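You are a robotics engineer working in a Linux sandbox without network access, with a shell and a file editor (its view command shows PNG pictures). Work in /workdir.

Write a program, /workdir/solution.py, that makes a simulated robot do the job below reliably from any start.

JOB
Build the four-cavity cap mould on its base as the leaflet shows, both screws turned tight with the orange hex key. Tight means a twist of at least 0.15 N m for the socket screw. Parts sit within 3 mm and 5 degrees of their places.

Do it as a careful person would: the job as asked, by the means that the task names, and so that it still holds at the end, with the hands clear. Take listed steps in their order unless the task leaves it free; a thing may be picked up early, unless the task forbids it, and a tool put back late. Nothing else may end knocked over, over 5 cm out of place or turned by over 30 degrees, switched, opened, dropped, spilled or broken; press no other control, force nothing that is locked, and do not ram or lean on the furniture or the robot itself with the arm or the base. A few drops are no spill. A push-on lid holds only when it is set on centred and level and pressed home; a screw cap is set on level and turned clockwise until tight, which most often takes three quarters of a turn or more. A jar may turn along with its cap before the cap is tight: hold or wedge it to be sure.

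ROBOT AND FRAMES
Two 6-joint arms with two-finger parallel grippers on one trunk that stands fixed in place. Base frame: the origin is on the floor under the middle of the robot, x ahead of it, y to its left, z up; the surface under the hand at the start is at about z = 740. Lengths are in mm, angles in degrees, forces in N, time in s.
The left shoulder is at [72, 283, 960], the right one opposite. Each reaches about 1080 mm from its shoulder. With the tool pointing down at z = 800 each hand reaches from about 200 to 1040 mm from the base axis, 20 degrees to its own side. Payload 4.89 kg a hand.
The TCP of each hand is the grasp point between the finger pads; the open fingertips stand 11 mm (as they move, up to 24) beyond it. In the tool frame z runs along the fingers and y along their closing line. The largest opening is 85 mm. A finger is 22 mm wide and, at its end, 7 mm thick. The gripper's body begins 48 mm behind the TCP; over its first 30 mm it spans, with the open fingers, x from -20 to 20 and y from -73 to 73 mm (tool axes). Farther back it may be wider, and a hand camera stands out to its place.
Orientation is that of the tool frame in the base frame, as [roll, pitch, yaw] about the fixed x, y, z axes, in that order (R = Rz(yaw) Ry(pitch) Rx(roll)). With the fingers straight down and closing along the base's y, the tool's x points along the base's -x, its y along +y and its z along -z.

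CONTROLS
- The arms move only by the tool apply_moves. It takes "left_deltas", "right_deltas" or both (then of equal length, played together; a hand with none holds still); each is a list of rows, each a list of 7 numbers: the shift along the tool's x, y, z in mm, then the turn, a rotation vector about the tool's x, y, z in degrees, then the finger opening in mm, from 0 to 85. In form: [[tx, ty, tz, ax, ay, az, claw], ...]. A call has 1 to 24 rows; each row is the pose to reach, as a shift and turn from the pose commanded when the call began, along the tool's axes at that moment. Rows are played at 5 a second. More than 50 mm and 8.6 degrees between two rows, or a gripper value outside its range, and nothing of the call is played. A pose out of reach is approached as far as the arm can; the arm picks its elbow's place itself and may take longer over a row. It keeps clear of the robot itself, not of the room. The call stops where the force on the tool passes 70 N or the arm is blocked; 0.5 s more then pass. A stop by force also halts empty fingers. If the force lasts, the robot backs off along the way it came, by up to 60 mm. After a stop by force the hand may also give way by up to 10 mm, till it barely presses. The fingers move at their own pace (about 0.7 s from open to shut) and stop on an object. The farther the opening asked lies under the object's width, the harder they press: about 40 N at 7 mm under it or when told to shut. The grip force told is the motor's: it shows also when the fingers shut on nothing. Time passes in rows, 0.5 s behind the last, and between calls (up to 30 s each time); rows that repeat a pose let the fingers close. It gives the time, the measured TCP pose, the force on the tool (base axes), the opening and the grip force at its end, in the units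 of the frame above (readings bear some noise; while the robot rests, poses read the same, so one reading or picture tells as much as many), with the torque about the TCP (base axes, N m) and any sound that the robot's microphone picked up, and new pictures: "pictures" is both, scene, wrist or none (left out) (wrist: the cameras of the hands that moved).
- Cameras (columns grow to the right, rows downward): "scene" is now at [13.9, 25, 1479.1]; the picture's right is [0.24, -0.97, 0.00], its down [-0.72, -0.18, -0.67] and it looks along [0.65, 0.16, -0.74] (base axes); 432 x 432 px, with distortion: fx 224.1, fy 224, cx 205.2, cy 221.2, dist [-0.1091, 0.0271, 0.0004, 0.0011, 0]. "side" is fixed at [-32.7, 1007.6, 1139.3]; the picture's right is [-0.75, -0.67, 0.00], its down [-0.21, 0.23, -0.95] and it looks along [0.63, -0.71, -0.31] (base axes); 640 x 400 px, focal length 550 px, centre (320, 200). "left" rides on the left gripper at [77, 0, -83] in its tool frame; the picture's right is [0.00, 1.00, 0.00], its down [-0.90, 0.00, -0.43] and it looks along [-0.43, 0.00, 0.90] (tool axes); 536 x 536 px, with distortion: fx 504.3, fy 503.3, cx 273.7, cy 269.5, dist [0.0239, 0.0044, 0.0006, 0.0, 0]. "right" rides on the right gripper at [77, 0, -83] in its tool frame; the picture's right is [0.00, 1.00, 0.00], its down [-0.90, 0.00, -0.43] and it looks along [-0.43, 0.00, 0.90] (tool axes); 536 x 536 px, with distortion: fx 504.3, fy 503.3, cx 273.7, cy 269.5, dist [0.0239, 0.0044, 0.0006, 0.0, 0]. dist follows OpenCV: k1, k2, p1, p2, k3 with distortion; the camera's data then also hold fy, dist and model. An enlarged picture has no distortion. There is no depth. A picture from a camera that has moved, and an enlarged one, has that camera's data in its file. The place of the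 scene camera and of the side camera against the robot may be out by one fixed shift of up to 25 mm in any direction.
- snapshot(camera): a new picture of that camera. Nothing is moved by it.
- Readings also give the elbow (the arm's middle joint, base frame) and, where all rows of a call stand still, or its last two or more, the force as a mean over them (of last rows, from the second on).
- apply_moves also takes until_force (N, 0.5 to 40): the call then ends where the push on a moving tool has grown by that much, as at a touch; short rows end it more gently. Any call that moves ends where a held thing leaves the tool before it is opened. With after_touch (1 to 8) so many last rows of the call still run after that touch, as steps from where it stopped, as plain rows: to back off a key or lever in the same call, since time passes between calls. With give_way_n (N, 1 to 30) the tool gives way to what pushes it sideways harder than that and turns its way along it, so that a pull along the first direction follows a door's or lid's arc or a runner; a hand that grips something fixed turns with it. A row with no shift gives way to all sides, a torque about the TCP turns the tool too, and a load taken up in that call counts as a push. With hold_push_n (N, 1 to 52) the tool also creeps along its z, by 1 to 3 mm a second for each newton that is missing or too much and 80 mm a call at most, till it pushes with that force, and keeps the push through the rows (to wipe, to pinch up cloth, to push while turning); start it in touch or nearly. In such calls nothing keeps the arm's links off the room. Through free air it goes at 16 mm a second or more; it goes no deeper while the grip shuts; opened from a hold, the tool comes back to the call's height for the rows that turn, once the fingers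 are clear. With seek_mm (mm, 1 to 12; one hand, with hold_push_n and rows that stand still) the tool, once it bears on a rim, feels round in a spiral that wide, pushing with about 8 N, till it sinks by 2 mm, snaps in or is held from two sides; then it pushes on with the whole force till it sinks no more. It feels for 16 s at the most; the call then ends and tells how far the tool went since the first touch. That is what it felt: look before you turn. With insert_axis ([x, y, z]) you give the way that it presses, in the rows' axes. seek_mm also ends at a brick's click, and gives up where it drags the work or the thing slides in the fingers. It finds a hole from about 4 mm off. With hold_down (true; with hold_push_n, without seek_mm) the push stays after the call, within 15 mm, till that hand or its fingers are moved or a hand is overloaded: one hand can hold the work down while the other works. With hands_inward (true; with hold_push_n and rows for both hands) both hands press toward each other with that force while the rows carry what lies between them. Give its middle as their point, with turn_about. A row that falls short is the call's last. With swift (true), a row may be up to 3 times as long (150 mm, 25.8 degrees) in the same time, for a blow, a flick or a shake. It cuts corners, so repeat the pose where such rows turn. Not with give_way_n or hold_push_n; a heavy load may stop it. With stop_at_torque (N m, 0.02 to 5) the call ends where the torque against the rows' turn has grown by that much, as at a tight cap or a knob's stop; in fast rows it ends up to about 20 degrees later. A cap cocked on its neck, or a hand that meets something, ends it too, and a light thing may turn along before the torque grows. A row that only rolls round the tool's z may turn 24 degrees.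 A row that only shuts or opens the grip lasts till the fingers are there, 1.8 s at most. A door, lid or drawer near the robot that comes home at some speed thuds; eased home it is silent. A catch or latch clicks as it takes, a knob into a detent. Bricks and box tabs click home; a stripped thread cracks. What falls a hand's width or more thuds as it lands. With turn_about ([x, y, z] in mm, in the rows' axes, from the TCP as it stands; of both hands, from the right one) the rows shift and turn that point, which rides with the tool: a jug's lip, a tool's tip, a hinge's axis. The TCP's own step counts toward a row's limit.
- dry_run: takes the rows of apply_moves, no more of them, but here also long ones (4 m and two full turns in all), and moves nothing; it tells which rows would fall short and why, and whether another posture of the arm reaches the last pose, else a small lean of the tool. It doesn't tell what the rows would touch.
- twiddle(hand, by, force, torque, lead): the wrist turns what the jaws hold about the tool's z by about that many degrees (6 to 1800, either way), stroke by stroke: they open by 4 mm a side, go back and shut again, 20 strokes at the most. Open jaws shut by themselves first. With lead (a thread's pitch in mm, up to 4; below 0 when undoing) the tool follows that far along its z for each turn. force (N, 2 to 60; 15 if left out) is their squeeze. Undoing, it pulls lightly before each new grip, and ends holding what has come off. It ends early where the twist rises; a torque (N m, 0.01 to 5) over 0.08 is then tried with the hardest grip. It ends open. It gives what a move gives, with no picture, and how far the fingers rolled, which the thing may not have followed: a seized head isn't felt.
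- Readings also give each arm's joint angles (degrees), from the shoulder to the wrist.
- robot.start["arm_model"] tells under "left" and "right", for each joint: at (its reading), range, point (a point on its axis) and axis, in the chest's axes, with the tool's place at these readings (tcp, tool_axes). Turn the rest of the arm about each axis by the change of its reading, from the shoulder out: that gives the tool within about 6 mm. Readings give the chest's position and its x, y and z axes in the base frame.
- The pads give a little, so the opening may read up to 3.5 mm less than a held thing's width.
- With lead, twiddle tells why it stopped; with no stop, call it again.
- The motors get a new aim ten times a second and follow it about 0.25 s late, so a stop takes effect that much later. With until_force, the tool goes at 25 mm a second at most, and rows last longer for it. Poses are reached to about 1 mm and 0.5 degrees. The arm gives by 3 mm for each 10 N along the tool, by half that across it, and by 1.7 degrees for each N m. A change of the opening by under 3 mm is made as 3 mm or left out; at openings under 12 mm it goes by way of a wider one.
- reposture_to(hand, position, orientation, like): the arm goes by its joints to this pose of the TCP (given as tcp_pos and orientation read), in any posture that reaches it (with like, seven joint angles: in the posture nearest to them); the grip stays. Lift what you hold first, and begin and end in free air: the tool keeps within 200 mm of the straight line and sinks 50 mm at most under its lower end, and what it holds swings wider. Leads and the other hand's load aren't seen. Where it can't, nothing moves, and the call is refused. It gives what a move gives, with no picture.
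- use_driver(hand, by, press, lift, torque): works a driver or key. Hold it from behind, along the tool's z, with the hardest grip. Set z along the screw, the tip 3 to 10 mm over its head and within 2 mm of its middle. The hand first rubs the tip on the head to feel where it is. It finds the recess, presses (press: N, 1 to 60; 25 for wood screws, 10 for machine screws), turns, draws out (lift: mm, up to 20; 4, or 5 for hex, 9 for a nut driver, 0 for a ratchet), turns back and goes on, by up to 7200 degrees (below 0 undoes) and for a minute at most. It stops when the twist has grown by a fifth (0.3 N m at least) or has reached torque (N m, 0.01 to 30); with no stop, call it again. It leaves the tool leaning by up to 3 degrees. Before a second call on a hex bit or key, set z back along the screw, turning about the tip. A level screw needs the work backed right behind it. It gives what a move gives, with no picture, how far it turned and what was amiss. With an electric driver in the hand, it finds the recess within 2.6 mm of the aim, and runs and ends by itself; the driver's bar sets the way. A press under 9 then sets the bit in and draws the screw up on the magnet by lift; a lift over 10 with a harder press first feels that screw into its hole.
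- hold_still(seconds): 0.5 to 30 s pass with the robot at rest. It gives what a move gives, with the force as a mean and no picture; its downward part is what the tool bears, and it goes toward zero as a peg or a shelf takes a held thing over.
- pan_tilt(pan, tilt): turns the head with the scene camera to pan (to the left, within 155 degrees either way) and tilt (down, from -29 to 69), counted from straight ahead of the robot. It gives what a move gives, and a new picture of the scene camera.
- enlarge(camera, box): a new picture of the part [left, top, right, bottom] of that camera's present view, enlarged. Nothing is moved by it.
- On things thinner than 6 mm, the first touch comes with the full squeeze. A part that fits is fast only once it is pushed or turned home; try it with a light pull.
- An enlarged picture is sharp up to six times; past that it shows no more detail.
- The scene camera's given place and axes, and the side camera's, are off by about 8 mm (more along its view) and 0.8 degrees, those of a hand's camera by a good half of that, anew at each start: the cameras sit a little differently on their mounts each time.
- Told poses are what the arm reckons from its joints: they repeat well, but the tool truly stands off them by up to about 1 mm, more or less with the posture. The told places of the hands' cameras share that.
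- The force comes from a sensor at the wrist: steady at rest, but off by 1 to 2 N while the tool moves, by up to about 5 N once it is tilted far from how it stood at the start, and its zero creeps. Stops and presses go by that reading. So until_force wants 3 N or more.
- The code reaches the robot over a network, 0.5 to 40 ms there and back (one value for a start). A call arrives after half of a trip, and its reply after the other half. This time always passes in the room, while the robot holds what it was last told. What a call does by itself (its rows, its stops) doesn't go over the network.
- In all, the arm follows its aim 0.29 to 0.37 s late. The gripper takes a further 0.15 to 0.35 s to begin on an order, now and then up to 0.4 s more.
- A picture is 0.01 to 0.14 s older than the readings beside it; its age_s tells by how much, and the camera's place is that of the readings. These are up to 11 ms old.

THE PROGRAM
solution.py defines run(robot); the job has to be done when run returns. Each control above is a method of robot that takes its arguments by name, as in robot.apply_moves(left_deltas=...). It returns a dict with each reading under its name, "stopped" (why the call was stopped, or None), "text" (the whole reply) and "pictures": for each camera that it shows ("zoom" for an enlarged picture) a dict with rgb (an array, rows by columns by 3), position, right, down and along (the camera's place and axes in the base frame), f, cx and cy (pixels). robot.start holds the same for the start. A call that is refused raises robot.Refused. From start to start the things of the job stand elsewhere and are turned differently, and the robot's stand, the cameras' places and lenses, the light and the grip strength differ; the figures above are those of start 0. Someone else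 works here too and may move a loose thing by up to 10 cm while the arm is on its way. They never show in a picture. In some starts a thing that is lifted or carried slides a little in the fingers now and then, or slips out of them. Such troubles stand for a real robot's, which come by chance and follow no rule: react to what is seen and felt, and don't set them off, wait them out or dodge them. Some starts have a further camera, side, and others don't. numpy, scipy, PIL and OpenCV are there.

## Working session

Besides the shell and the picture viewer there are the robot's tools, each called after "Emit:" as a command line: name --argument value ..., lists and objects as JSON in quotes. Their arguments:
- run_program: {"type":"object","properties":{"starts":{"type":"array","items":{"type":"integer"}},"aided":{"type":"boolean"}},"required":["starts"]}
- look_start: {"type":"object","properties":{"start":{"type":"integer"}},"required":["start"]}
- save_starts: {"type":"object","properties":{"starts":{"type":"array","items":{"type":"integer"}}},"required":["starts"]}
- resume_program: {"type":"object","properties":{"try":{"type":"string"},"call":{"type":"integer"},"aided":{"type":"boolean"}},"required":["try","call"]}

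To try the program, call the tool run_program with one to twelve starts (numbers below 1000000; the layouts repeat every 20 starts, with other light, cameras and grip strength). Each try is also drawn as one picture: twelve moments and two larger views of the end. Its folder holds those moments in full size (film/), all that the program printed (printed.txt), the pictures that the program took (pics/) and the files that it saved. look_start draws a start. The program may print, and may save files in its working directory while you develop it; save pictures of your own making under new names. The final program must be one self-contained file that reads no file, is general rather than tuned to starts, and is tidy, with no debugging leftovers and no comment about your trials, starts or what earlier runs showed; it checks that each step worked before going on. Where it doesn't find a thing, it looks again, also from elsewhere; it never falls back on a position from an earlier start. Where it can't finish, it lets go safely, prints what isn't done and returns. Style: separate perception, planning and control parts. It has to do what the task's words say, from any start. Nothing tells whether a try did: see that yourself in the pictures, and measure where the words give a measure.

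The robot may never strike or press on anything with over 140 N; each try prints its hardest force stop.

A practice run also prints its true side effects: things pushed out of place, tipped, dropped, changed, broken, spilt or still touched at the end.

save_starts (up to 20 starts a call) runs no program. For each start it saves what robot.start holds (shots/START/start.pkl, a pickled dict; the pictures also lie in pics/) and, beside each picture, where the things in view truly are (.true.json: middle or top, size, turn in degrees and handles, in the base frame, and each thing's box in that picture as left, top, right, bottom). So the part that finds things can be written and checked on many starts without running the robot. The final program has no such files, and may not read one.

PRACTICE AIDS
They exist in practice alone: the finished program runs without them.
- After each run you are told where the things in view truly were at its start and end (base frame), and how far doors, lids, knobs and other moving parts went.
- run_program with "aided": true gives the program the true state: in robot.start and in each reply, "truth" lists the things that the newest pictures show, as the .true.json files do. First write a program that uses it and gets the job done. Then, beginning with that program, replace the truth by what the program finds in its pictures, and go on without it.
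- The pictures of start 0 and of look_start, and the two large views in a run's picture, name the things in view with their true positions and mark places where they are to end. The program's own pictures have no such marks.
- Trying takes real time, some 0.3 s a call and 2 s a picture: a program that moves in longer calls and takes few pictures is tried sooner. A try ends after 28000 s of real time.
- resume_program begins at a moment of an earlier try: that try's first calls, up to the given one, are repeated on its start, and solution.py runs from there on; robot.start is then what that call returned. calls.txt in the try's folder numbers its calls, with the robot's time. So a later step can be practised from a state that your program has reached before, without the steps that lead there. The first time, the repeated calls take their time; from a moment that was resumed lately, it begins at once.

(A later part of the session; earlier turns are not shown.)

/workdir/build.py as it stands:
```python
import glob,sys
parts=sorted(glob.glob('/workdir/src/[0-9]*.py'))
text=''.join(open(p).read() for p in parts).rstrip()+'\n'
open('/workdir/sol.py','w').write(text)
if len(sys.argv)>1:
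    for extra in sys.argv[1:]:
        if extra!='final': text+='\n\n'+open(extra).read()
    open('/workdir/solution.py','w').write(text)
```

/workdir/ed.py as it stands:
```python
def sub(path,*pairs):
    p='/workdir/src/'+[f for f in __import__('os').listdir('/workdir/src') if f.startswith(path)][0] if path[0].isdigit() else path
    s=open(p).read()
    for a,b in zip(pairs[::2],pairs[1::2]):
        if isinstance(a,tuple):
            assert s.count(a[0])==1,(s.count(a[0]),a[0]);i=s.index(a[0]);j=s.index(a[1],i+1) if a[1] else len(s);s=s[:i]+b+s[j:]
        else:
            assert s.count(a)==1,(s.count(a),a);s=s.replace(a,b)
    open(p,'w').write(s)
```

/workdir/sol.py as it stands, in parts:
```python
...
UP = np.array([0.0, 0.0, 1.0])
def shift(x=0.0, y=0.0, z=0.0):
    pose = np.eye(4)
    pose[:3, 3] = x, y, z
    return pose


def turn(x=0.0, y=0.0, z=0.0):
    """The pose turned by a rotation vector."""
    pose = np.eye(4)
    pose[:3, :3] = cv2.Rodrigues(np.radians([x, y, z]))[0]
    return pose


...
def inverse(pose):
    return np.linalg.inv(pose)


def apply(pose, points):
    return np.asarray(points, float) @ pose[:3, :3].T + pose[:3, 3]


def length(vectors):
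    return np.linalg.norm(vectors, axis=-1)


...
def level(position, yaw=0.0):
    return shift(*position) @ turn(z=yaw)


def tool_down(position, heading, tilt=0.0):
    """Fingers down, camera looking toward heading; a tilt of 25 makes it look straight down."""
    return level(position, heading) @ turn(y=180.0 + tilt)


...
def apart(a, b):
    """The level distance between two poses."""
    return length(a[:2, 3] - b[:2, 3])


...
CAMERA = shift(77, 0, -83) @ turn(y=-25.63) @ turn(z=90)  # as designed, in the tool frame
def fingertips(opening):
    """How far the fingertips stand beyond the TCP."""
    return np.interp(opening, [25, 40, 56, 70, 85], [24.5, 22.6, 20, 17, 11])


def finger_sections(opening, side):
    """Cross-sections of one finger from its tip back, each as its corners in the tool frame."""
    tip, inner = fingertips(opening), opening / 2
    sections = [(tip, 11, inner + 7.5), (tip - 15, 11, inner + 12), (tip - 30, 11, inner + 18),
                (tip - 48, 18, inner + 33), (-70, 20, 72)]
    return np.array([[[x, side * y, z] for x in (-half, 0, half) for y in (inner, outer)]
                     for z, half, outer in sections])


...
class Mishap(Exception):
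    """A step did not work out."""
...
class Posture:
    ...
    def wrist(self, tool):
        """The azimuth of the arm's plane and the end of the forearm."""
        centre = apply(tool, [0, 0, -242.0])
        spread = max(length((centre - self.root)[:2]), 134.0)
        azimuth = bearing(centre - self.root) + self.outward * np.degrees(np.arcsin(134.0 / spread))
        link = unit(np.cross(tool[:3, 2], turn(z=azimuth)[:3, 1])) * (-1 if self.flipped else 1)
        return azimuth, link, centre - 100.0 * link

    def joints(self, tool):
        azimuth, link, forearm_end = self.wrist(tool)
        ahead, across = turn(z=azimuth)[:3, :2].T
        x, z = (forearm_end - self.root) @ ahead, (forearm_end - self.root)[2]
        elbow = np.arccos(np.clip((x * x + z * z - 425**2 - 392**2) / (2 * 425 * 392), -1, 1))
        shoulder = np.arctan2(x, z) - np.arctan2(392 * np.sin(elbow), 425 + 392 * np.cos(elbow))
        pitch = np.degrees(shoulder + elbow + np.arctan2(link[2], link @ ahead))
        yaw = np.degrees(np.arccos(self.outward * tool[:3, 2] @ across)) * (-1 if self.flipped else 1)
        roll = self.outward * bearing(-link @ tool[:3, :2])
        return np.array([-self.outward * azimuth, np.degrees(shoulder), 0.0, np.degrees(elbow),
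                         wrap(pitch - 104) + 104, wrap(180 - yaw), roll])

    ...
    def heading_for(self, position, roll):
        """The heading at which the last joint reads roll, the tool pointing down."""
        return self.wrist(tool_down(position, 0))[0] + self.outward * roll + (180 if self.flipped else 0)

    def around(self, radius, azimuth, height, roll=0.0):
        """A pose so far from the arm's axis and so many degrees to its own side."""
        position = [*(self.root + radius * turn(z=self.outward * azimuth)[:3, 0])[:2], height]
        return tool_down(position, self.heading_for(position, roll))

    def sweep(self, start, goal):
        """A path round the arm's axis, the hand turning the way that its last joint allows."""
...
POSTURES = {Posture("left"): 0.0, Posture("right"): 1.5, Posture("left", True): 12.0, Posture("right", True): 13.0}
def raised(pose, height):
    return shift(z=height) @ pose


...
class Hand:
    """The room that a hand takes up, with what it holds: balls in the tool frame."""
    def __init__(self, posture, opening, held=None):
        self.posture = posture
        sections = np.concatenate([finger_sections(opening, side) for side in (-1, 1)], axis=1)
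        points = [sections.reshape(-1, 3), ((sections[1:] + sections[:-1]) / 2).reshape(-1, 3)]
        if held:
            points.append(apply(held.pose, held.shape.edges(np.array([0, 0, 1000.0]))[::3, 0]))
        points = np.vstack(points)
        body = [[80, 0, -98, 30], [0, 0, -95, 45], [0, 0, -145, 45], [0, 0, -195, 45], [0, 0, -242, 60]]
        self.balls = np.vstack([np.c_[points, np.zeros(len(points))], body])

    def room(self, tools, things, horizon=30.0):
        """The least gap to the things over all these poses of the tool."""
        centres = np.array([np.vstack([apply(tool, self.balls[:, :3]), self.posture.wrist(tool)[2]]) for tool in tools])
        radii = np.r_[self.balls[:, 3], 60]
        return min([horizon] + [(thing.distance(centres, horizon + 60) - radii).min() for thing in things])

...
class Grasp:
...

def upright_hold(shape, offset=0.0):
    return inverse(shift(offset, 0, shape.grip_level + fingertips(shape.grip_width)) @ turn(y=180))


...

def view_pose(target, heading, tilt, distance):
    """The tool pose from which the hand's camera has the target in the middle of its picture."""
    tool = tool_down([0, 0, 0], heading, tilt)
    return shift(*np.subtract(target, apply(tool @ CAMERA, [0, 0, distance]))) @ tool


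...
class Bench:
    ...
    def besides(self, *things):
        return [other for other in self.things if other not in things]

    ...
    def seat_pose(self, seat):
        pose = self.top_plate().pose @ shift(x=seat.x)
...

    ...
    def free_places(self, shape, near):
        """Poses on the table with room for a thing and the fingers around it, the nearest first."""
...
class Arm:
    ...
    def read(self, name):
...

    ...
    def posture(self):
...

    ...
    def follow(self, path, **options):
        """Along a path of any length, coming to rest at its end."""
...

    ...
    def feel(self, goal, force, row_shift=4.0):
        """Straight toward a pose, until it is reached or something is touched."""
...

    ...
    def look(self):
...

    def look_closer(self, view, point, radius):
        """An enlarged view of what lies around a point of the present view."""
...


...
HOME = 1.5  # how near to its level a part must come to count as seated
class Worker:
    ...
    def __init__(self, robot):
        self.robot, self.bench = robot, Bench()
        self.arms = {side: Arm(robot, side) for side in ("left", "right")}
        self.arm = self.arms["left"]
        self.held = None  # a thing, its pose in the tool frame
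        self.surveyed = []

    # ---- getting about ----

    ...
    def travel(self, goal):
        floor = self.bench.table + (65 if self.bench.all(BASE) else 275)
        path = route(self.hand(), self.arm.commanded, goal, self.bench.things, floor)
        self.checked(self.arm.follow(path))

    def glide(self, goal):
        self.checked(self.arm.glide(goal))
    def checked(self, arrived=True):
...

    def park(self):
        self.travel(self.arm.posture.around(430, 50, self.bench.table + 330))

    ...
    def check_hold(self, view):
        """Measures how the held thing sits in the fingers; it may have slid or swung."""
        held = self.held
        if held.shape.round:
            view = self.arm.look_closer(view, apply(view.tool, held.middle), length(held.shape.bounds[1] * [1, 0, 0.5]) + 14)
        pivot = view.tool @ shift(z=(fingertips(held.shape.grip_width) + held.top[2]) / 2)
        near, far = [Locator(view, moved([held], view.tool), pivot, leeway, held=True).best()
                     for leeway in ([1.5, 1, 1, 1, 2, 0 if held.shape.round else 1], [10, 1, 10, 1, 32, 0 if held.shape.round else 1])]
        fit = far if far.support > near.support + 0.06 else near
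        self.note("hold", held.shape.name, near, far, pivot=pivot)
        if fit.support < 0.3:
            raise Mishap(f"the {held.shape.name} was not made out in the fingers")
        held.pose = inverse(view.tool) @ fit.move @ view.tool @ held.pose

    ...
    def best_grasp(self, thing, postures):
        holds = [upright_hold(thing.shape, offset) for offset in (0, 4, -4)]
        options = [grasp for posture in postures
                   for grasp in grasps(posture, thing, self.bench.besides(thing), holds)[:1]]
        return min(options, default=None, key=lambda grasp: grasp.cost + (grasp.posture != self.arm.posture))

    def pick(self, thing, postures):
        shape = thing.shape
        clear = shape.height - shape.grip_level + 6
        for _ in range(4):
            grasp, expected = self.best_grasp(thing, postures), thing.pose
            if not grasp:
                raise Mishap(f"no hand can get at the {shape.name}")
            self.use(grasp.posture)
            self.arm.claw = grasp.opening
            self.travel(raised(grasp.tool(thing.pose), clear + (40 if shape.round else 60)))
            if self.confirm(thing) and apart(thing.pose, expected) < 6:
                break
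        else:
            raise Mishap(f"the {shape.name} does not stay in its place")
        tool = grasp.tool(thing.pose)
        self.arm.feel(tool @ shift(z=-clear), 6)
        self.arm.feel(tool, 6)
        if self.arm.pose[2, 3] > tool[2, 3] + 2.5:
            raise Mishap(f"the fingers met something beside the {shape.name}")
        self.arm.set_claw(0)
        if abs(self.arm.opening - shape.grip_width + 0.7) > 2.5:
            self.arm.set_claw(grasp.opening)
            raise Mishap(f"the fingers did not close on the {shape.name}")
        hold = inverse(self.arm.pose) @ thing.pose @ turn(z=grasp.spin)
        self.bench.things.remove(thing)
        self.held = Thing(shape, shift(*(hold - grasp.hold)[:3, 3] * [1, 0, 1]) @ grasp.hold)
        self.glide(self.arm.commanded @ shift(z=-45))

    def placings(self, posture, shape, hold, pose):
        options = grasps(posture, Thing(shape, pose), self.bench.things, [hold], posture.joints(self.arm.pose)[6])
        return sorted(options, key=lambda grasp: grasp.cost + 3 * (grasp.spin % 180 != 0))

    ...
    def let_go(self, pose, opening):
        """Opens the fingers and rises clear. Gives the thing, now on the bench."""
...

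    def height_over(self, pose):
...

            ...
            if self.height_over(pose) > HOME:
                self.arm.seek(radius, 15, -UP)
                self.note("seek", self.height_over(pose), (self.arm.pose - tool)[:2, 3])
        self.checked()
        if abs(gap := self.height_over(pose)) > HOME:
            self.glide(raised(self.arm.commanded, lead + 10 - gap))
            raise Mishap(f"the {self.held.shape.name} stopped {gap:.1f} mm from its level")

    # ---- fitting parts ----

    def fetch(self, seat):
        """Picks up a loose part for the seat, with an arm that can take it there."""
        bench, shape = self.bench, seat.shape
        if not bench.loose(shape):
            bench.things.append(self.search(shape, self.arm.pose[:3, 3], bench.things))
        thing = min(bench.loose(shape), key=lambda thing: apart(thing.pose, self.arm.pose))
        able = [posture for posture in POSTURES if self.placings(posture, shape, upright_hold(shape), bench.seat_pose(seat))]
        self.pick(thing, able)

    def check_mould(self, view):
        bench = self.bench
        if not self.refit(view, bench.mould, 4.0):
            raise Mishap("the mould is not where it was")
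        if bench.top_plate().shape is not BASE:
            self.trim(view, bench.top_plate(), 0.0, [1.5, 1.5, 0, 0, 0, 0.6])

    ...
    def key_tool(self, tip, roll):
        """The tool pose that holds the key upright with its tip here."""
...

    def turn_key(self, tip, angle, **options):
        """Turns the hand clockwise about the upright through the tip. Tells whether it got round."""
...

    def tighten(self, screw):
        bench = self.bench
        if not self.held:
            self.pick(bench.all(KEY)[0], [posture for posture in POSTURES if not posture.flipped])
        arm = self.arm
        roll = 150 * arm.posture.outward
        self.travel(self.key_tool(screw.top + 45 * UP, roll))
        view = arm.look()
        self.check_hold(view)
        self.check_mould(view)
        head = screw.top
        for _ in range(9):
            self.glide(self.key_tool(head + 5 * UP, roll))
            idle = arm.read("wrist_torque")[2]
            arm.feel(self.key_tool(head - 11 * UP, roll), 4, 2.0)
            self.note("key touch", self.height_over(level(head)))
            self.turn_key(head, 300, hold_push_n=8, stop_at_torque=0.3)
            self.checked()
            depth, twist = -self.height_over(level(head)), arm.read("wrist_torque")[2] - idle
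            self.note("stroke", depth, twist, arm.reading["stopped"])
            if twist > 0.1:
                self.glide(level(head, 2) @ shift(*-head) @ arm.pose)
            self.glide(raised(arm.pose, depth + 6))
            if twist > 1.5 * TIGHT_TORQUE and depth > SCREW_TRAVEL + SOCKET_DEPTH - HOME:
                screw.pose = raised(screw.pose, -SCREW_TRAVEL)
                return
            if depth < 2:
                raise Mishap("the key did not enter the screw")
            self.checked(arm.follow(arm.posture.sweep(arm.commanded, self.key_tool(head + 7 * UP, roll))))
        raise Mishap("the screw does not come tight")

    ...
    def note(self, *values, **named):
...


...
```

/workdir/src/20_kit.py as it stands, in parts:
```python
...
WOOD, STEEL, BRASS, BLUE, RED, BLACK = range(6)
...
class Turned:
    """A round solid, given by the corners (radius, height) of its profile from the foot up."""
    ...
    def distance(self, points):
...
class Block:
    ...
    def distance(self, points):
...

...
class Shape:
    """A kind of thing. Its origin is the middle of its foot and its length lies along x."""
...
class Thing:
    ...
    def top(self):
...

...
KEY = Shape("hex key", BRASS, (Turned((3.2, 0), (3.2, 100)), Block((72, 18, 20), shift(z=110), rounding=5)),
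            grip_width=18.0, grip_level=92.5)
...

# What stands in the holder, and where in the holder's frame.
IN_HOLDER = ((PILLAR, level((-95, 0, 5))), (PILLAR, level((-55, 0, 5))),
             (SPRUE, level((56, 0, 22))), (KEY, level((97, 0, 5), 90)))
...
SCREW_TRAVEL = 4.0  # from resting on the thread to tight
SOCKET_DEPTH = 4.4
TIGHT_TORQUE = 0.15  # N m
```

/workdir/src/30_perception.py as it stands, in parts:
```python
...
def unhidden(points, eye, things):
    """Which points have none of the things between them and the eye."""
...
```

```bash
cd /workdir && python3 - <<'E'
from ed import sub
sub('25','(-70, 20, 72)]','(-50, 20, 72), (-78, 20, 72)]')
sub('20','''
# What stands in the holder''','''PARKED_ARM = Shape("upper arm of the resting side", STEEL, (Turned((90, -70), (90, 500)),))

# What stands in the holder''')
sub('40',
('        body = [[80, 0, -98, 30]','        self.balls'),'''        body = [[80, 0, -98, 30], [0, -10, -110, 38], [0, 10, -110, 38], [0, 0, -150, 42], [0, 0, -195, 45], [0, 0, -242, 60]]
''',
('        centres = np.array([np.vstack([apply(tool, self.balls','        return min([horizon]'),'''        centres = np.array([np.vstack([apply(tool, self.balls[:, :3]), *self.posture.housings(tool)]) for tool in tools])
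        radii = np.r_[self.balls[:, 3], 55, 55]
''',
'    def joints(self, tool):','''    def housings(self, tool):
        """The middles of the two wrist joints next to the forearm."""
        azimuth, _, forearm_end = self.wrist(tool)
        return forearm_end, forearm_end + 127.0 * self.outward * turn(z=azimuth)[:3, 1]

    def joints(self, tool):''',
'''        return min([horizon] + [(thing.distance(centres, horizon + 60) - radii).min() for thing in things])''',
'''        resting_arm = Thing(PARKED_ARM, shift(195, -400 * self.posture.outward, 960))
        return min([horizon] + [(thing.distance(centres, horizon + 60) - radii).min() for thing in [resting_arm, *things]])''',
('def upright_hold','def view_pose'),'''def usual_holds(shape):
    """Poses of an upright thing in the tool frame: the plain one, then those for tight corners."""
    if shape.round:
        variants = [(0, 0), (4, 0), (-4, 0), (0, 12), (0, -12), (0, 24), (0, -24)]
    else:
        variants = [(offset, 0) for offset in ((-5, 0, -12) if shape is KEY else (0, 15, -15))]
    return [inverse(shift(offset, 0, shape.grip_level + 0.19 * abs(tilt)) @ turn(y=180 + tilt)
                    @ shift(z=-fingertips(shape.grip_width))) for offset, tilt in variants]


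def grasps(posture, thing, others, holds, roll=0.0, refused=()):
    """The ways for this arm to have its fingers round a thing, coming from above; the best first."""
    found = []
    for rank, (hold, gap) in enumerate(product(holds, (16, 8))):
        opening = thing.shape.grip_width + gap
        hand = Hand(posture, opening)
        for spin in range(0, 360, 15 if thing.shape.round else 180):
            grasp = Grasp(posture, hold, spin, opening, POSTURES[posture] + rank / 2)
            tool = grasp.tool(thing.pose)
            slack = min(posture.slack(tool), posture.slack(raised(tool, 100 if posture.flipped else 170)))
            last_joint = posture.joints(tool)[6]
            if slack < 1.5 or abs(last_joint) > 163:
                continue
            room = hand.room([raised(tool, height) for height in (0, 15, 35, 60, 90)], others)
            if room > 1.0:
                hidden = not unhidden(thing.top[None], apply(raised(tool, 60), CAMERA[:3, 3]), others)[0]
                failures = sum(posture == by and apart(tool, goal) < 90 for by, goal in refused)
                grasp.cost += 20 / room + 15 / slack + 20 * hidden + 15 * failures + abs(last_joint - roll) / 100
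                found.append(grasp)
        if any(grasp.cost < POSTURES[posture] + rank / 2 + 5 for grasp in found):
            break
    return sorted(found, key=lambda grasp: grasp.cost)


''')
sub('60',
'''        self.surveyed = []
''','''        self.surveyed = []
        self.refused = []  # (posture, goal) of the moves that fell short
''',
'''        self.checked(self.arm.follow(path))

    def glide''','''        arrived = self.arm.follow(path)
        if not arrived and not self.arm.reading["stopped"]:
            self.refused.append((self.arm.posture, goal))
        self.checked(arrived)

    def glide''',
"around(430, 50,","around(400, 62,",
('        holds = [upright_hold(thing.shape, offset)','        return min(options'),'''        others, holds = self.bench.besides(thing), usual_holds(thing.shape)
        options = [grasp for posture in postures for grasp in grasps(posture, thing, others, holds, 0.0, self.refused)[:1]]
''',
"self.arm.feel(tool @ shift(z=-clear), 6)","self.arm.feel(grasp.tool(thing.pose @ shift(z=clear)), 6)",
"        self.glide(self.arm.commanded @ shift(z=-45))","        self.glide(grasp.tool(thing.pose @ shift(z=45)))",
"posture.joints(self.arm.pose)[6])","self.arm.read(\"joint angles\")[6],\n                         self.refused)",
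('        able = [posture for posture in POSTURES','    def check_mould'),'''        able = [posture for posture in POSTURES if self.placings(posture, shape, usual_holds(shape)[0], bench.seat_pose(seat))]
        if not self.best_grasp(thing, able):
            self.pick(thing, POSTURES)
            thing = self.set_aside(able)
        self.pick(thing, able)

''',
'''    # ---- fitting parts ----
''','''    def set_aside(self, takers):
        """Stands the held thing on a free spot of the table, where one of these postures can take it."""
        shape = self.held.shape
        for pose in self.bench.free_places(shape, self.arm.pose[:3, 3]):
            options = self.placings(self.arm.posture, shape, self.held.pose, pose)
            if options and any(posture.slack(posture.above(pose)) > 10 for posture in takers):
                tool = options[0].tool(pose)
                self.travel(raised(tool, 70))
                self.check_hold(self.arm.look())
                options[0].hold = self.held.pose
                self.glide(raised(options[0].tool(pose), 55))
                self.arm.feel(raised(options[0].tool(pose), -3), 4)
                self.checked()
                if self.height_over(pose) > 2 * HOME:
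                    raise Mishap(f"something lies where the {shape.name} was to be set down")
                return self.let_go(pose, options[0].opening)
        raise Mishap(f"there is no free spot for the {shape.name}")

    # ---- fitting parts ----
''',
('        self.travel(self.key_tool(screw.top + 45 * UP, roll))','        raise Mishap("the screw does not come tight")'),'''        self.travel(self.key_tool(screw.top + 45 * UP, roll))
        view = arm.look()
        self.check_hold(view)
        self.check_mould(view)
        head = screw.top
        for _ in range(9):
            self.glide(self.key_tool(head + 5 * UP, roll))
            arm.feel(self.key_tool(head - 12 * UP, roll), 4, 2.0)
            self.note("key touch", self.height_over(level(head)))
            self.turn_key(head, 300, hold_push_n=8, stop_at_torque=2 * TIGHT_TORQUE)
            self.checked()
            depth, resisted = -self.height_over(level(head)), "torque grew" in (arm.reading["stopped"] or "")
            self.note("stroke", depth, resisted, arm.read("force"), arm.read("wrist_torque"))
            self.glide(raised(arm.pose, depth + 8))
            if resisted and depth > SCREW_TRAVEL + SOCKET_DEPTH - HOME:
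                screw.pose = raised(screw.pose, -SCREW_TRAVEL)
                return
            if depth < 2.5:
                raise Mishap("the key did not enter the screw")
            self.checked(arm.follow(arm.posture.sweep(arm.commanded, self.key_tool(head + 7 * UP, roll))))
''',
'''        if held.shape.round:
            view = self.arm.look_closer(view, apply(view.tool, held.middle), length(held.shape.bounds[1] * [1, 0, 0.5]) + 14)
''','''        if held.shape.round:
            view = self.arm.look_closer(view, apply(view.tool, held.middle), length(held.shape.bounds[1] * [1, 0, 0.5]) + 14)
        if held.shape is KEY:
            self.arm.look_closer(view, apply(view.tool, held.pose[:3, 3]), 20)
''')
sub('40','''    def around(self, radius''','''    def above(self, pose):
        return tool_down(pose[:3, 3] + 30 * UP, self.heading_for(pose[:3, 3], 0.0))

    def around(self, radius''')
E
python3 build.py dev.py; python3 -c "import solution"
```

```text
(no output)
```

Emit:
run_program --starts '[1,22,27,28]'

```text
start 1: the program ran to its end; ended at 620 s after 265 calls; force stops 0; side effects: cm key is still touched; picture: runs/020_start1/film.png
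truly, at the start (base frame, mm): mould base middle [453.0, 212.0, 752.0], turned -90.0 degrees; core retainer plate middle [269.0, 523.0, 746.0], turned 97.0 degrees; stripper plate middle [394.0, 550.0, 746.0], turned -88.0 degrees; cavity plate middle [629.0, 508.0, 753.0], turned -165.0 degrees; core middle [293.0, 287.0, 764.0], turned 48.0 degrees; stripper ring middle [566.0, 224.0, 746.0], turned -103.0 degrees; core middle [306.0, -164.0, 764.0], turned -10.0 degrees; stripper ring middle [267.0, 177.0, 746.0], turned 39.0 degrees; core middle [374.0, 29.0, 764.0], turned 84.0 degrees; stripper ring middle [337.0, 98.0, 746.0], turned -6.0 degrees; core middle [588.0, -155.0, 764.0], turned 157.0 degrees; stripper ring middle [428.0, -66.0, 746.0], turned -27.0 degrees; guide pillar middle [516.0, -31.0, 783.0], turned -93.0 degrees; guide bush middle [272.0, -116.0, 756.0], turned 71.0 degrees; guide pillar middle [514.0, -71.0, 783.0], turned -93.0 degrees; guide bush middle [227.0, -194.0, 756.0], turned 86.0 degrees
truly, at the end (base frame, mm): mould base middle [454.0, 212.0, 752.0], turned -90.0 degrees; core retainer plate middle [454.0, 212.0, 771.0], turned 90.0 degrees; stripper plate middle [394.0, 550.0, 746.0], turned -88.0 degrees; cavity plate middle [629.0, 508.0, 753.0], turned -165.0 degrees; core middle [453.0, 149.0, 783.0], turned -43.0 degrees; stripper ring middle [566.0, 224.0, 746.0], turned -103.0 degrees; core middle [454.0, 275.0, 783.0], turned -40.0 degrees; stripper ring middle [267.0, 177.0, 746.0], turned 39.0 degrees; core middle [453.0, 191.0, 783.0], turned 99.0 degrees; stripper ring middle [337.0, 98.0, 746.0], turned -6.0 degrees; core middle [454.0, 233.0, 783.0], turned -113.0 degrees; stripper ring middle [428.0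, -66.0, 746.0], turned -27.0 degrees; guide pillar middle [517.0, -30.0, 783.0], turned -92.0 degrees; guide bush middle [272.0, -116.0, 756.0], turned 71.0 degrees; guide pillar middle [515.0, -70.0, 783.0], turned -92.0 degrees; guide bush middle [227.0, -194.0, 756.0], turned 86.0 degrees
the hex key stopped -1.9 mm from its level; trying again
the hex key stopped -2.3 mm from its level; trying again
the hex key stopped -2.4 mm from its level; trying again
Stopped: the hex key stopped -2.3 mm from its level. Not done: put the key back, fit the guide pillar, fit the guide pillar, fit the stripper plate, fit the stripper ring, fit the stripper ring, fit t | seeks 1 | real 1159 s

start 22: the program ran to its end; ended at 327 s after 148 calls; force stops 0; side effects: none; picture: runs/020_start22/film.png
truly, at the start (base frame, mm): mould base middle [381.0, 87.0, 752.0], turned -31.0 degrees; core retainer plate middle [285.0, 435.0, 746.0], turned -94.0 degrees; stripper plate middle [446.0, 429.0, 746.0], turned 89.0 degrees; cavity plate middle [576.0, 420.0, 753.0], turned -85.0 degrees; core middle [374.0, -102.0, 764.0], turned -10.0 degrees; stripper ring middle [196.0, -125.0, 746.0], turned -6.0 degrees; core middle [446.0, -158.0, 764.0], turned -162.0 degrees; stripper ring middle [315.0, -104.0, 746.0], turned 85.0 degrees; core middle [469.0, -347.0, 764.0], turned 74.0 degrees; stripper ring middle [254.0, -253.0, 746.0], turned 24.0 degrees; core middle [382.0, -256.0, 764.0], turned -125.0 degrees; stripper ring middle [589.0, -25.0, 746.0], turned -165.0 degrees; guide pillar middle [526.0, -96.0, 783.0], turned -94.0 degrees; guide bush middle [274.0, -191.0, 756.0], turned 20.0 degrees; guide pillar middle [523.0, -136.0, 783.0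], turned -94.0 degrees; guide bush middle [654.0, -160.0, 756.0], turned -85.0 degrees
truly, at the end (base frame, mm): mould base middle [381.0, 87.0, 752.0], turned -31.0 degrees; core retainer plate middle [381.0, 86.0, 771.0], turned 149.0 degrees; stripper plate middle [446.0, 429.0, 746.0], turned 89.0 degrees; cavity plate middle [576.0, 420.0, 753.0], turned -85.0 degrees; core middle [435.0, 55.0, 783.0], turned 4.0 degrees; stripper ring middle [196.0, -125.0, 746.0], turned -6.0 degrees; core middle [399.0, 76.0, 783.0], turned 161.0 degrees; stripper ring middle [315.0, -104.0, 746.0], turned 85.0 degrees; core middle [327.0, 119.0, 783.0], turned -1.0 degrees; stripper ring middle [254.0, -253.0, 746.0], turned 24.0 degrees; core middle [363.0, 97.0, 783.0], turned -95.0 degrees; stripper ring middle [589.0, -25.0, 746.0], turned -165.0 degrees; guide pillar middle [526.0, -96.0, 783.0], turned -94.0 degrees; guide bush middle [274.0, -191.0, 756.0], turned 20.0 degrees; guide pillar middle [523.0, -136.0, 783.0], turned -94.0 degrees; guide bush middle [654.0, -160.0, 756.0], turned -85.0 degrees
the fingers did not close on the core; trying again
there is no clear way; trying again
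there is no clear way; trying again
there is no clear way; trying again
Stopped: there is no clear way. Not done: fit the socket screw, tighten a screw, tighten a screw, put the key back, fit the guide pillar, fit the guide pillar, fit the stripper plate, fit the stripper | seeks 0 | real 590 s

start 27: the program ran to its end; ended at 1058 s after 440 calls; force stops 0; side effects: cm key is still touched; picture: runs/020_start27/film.png
truly, at the start (base frame, mm): mould base middle [392.0, 184.0, 752.0], turned 168.0 degrees; core retainer plate middle [301.0, 434.0, 746.0], turned 89.0 degrees; stripper plate middle [474.0, 522.0, 746.0], turned -79.0 degrees; cavity plate middle [607.0, 444.0, 753.0], turned -83.0 degrees; core middle [372.0, -214.0, 764.0], turned 99.0 degrees; stripper ring middle [601.0, 203.0, 746.0], turned 13.0 degrees; core middle [614.0, -15.0, 764.0], turned -26.0 degrees; stripper ring middle [303.0, -61.0, 746.0], turned 67.0 degrees; core middle [630.0, -133.0, 764.0], turned -64.0 degrees; stripper ring middle [270.0, -4.0, 746.0], turned -3.0 degrees; core middle [530.0, -331.0, 764.0], turned -79.0 degrees; stripper ring middle [470.0, 16.0, 746.0], turned -89.0 degrees; guide pillar middle [565.0, -70.0, 783.0], turned -90.0 degrees; guide bush middle [433.0, -352.0, 756.0], turned 129.0 degrees; guide pillar middle [565.0, -110.0, 783.0], turned -90.0 degrees; guide bush middle [526.0, 21.0, 756.0], turned 44.0 degrees
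truly, at the end (base frame, mm): mould base middle [392.0, 184.0, 752.0], turned 168.0 degrees; core retainer plate middle [392.0, 184.0, 771.0], turned -13.0 degrees; stripper plate middle [474.0, 522.0, 746.0], turned -79.0 degrees; cavity plate middle [607.0, 444.0, 753.0], turned -83.0 degrees; core middle [371.0, 189.0, 783.0], turned 146.0 degrees; stripper ring middle [601.0, 203.0, 746.0], turned 13.0 degrees; core middle [453.0, 170.0, 783.0], turned -77.0 degrees; stripper ring middle [303.0, -61.0, 746.0], turned 67.0 degrees; core middle [412.0, 180.0, 783.0], turned -72.0 degrees; stripper ring middle [270.0, -4.0, 746.0], turned -3.0 degrees; core middle [330.0, 198.0, 783.0], turned 44.0 degrees; stripper ring middle [470.0, 16.0, 746.0], turned -89.0 degrees; guide pillar middle [565.0, -70.0, 783.0], turned -90.0 degrees; guide bush middle [433.0, -352.0, 756.0], turned 129.0 degrees; guide pillar middle [565.0, -110.0, 783.0], turned -90.0 degrees; guide bush middle [526.0, 21.0, 756.0], turned 44.0 degrees
the fingers did not close on the core; trying again
the key did not enter the screw; trying again
the screw does not come tight; trying again
the screw does not come tight; trying again
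the screw does not come tight; trying again
Stopped: the screw does not come tight. Not done: tighten a screw, put the key back, fit the guide pillar, fit the guide pillar, fit the stripper plate, fit the stripper ring, fit the stripper ring, f | seeks 0 | real 1632 s

start 28: the program ran to its end; ended at 764 s after 369 calls; force stops 0; side effects: none; picture: runs/020_start28/film.png
truly, at the start (base frame, mm): mould base middle [459.0, 278.0, 752.0], turned -89.0 degrees; core retainer plate middle [253.0, 723.0, 746.0], turned -99.0 degrees; stripper plate middle [395.0, 613.0, 746.0], turned -93.0 degrees; cavity plate middle [566.0, 677.0, 753.0], turned 60.0 degrees; core middle [553.0, 373.0, 764.0], turned 136.0 degrees; stripper ring middle [340.0, 393.0, 746.0], turned -83.0 degrees; core middle [306.0, 160.0, 764.0], turned 0.0 degrees; stripper ring middle [335.0, 2.0, 746.0], turned -71.0 degrees; core middle [389.0, 81.0, 764.0], turned 14.0 degrees; stripper ring middle [225.0, 136.0, 746.0], turned -177.0 degrees; core middle [251.0, -153.0, 764.0], turned 178.0 degrees; stripper ring middle [296.0, 71.0, 746.0], turned 176.0 degrees; guide pillar middle [518.0, 82.0, 783.0], turned -96.0 degrees; guide bush middle [641.0, -24.0, 756.0], turned 156.0 degrees; guide pillar middle [514.0, 42.0, 783.0], turned -96.0 degrees; guide bush middle [259.0, -9.0, 756.0], turned -74.0 degrees
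truly, at the end (base frame, mm): mould base middle [459.0, 278.0, 752.0], turned -89.0 degrees; core retainer plate middle [459.0, 278.0, 771.0], turned -89.0 degrees; stripper plate middle [395.0, 613.0, 746.0], turned -93.0 degrees; cavity plate middle [566.0, 677.0, 753.0], turned 60.0 degrees; core middle [460.0, 215.0, 783.0], turned 47.0 degrees; stripper ring middle [340.0, 393.0, 746.0], turned -83.0 degrees; core middle [459.0, 299.0, 783.0], turned -59.0 degrees; stripper ring middle [335.0, 2.0, 746.0], turned -71.0 degrees; core middle [459.0, 257.0, 783.0], turned -44.0 degrees; stripper ring middle [225.0, 136.0, 746.0], turned -177.0 degrees; core middle [458.0, 341.0, 783.0], turned -32.0 degrees; stripper ring middle [296.0, 71.0, 746.0], turned 176.0 degrees; guide pillar middle [518.0, 82.0, 783.0], turned -96.0 degrees; guide bush middle [641.0, -24.0, 756.0], turned 156.0 degrees; guide pillar middle [514.0, 42.0, 783.0], turned -96.0 degrees; guide bush middle [259.0, -9.0, 756.0], turned -74.0 degrees
the fingers did not close on the socket screw; trying again
the socket screw does not stay in its place; trying again
the socket screw does not stay in its place; trying again
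Stopped: the socket screw does not stay in its place. Not done: fit the socket screw, tighten a screw, tighten a screw, put the key back, fit the guide pillar, fit the guide pillar, fit the stripper p | seeks 1 | real 1144 s
```

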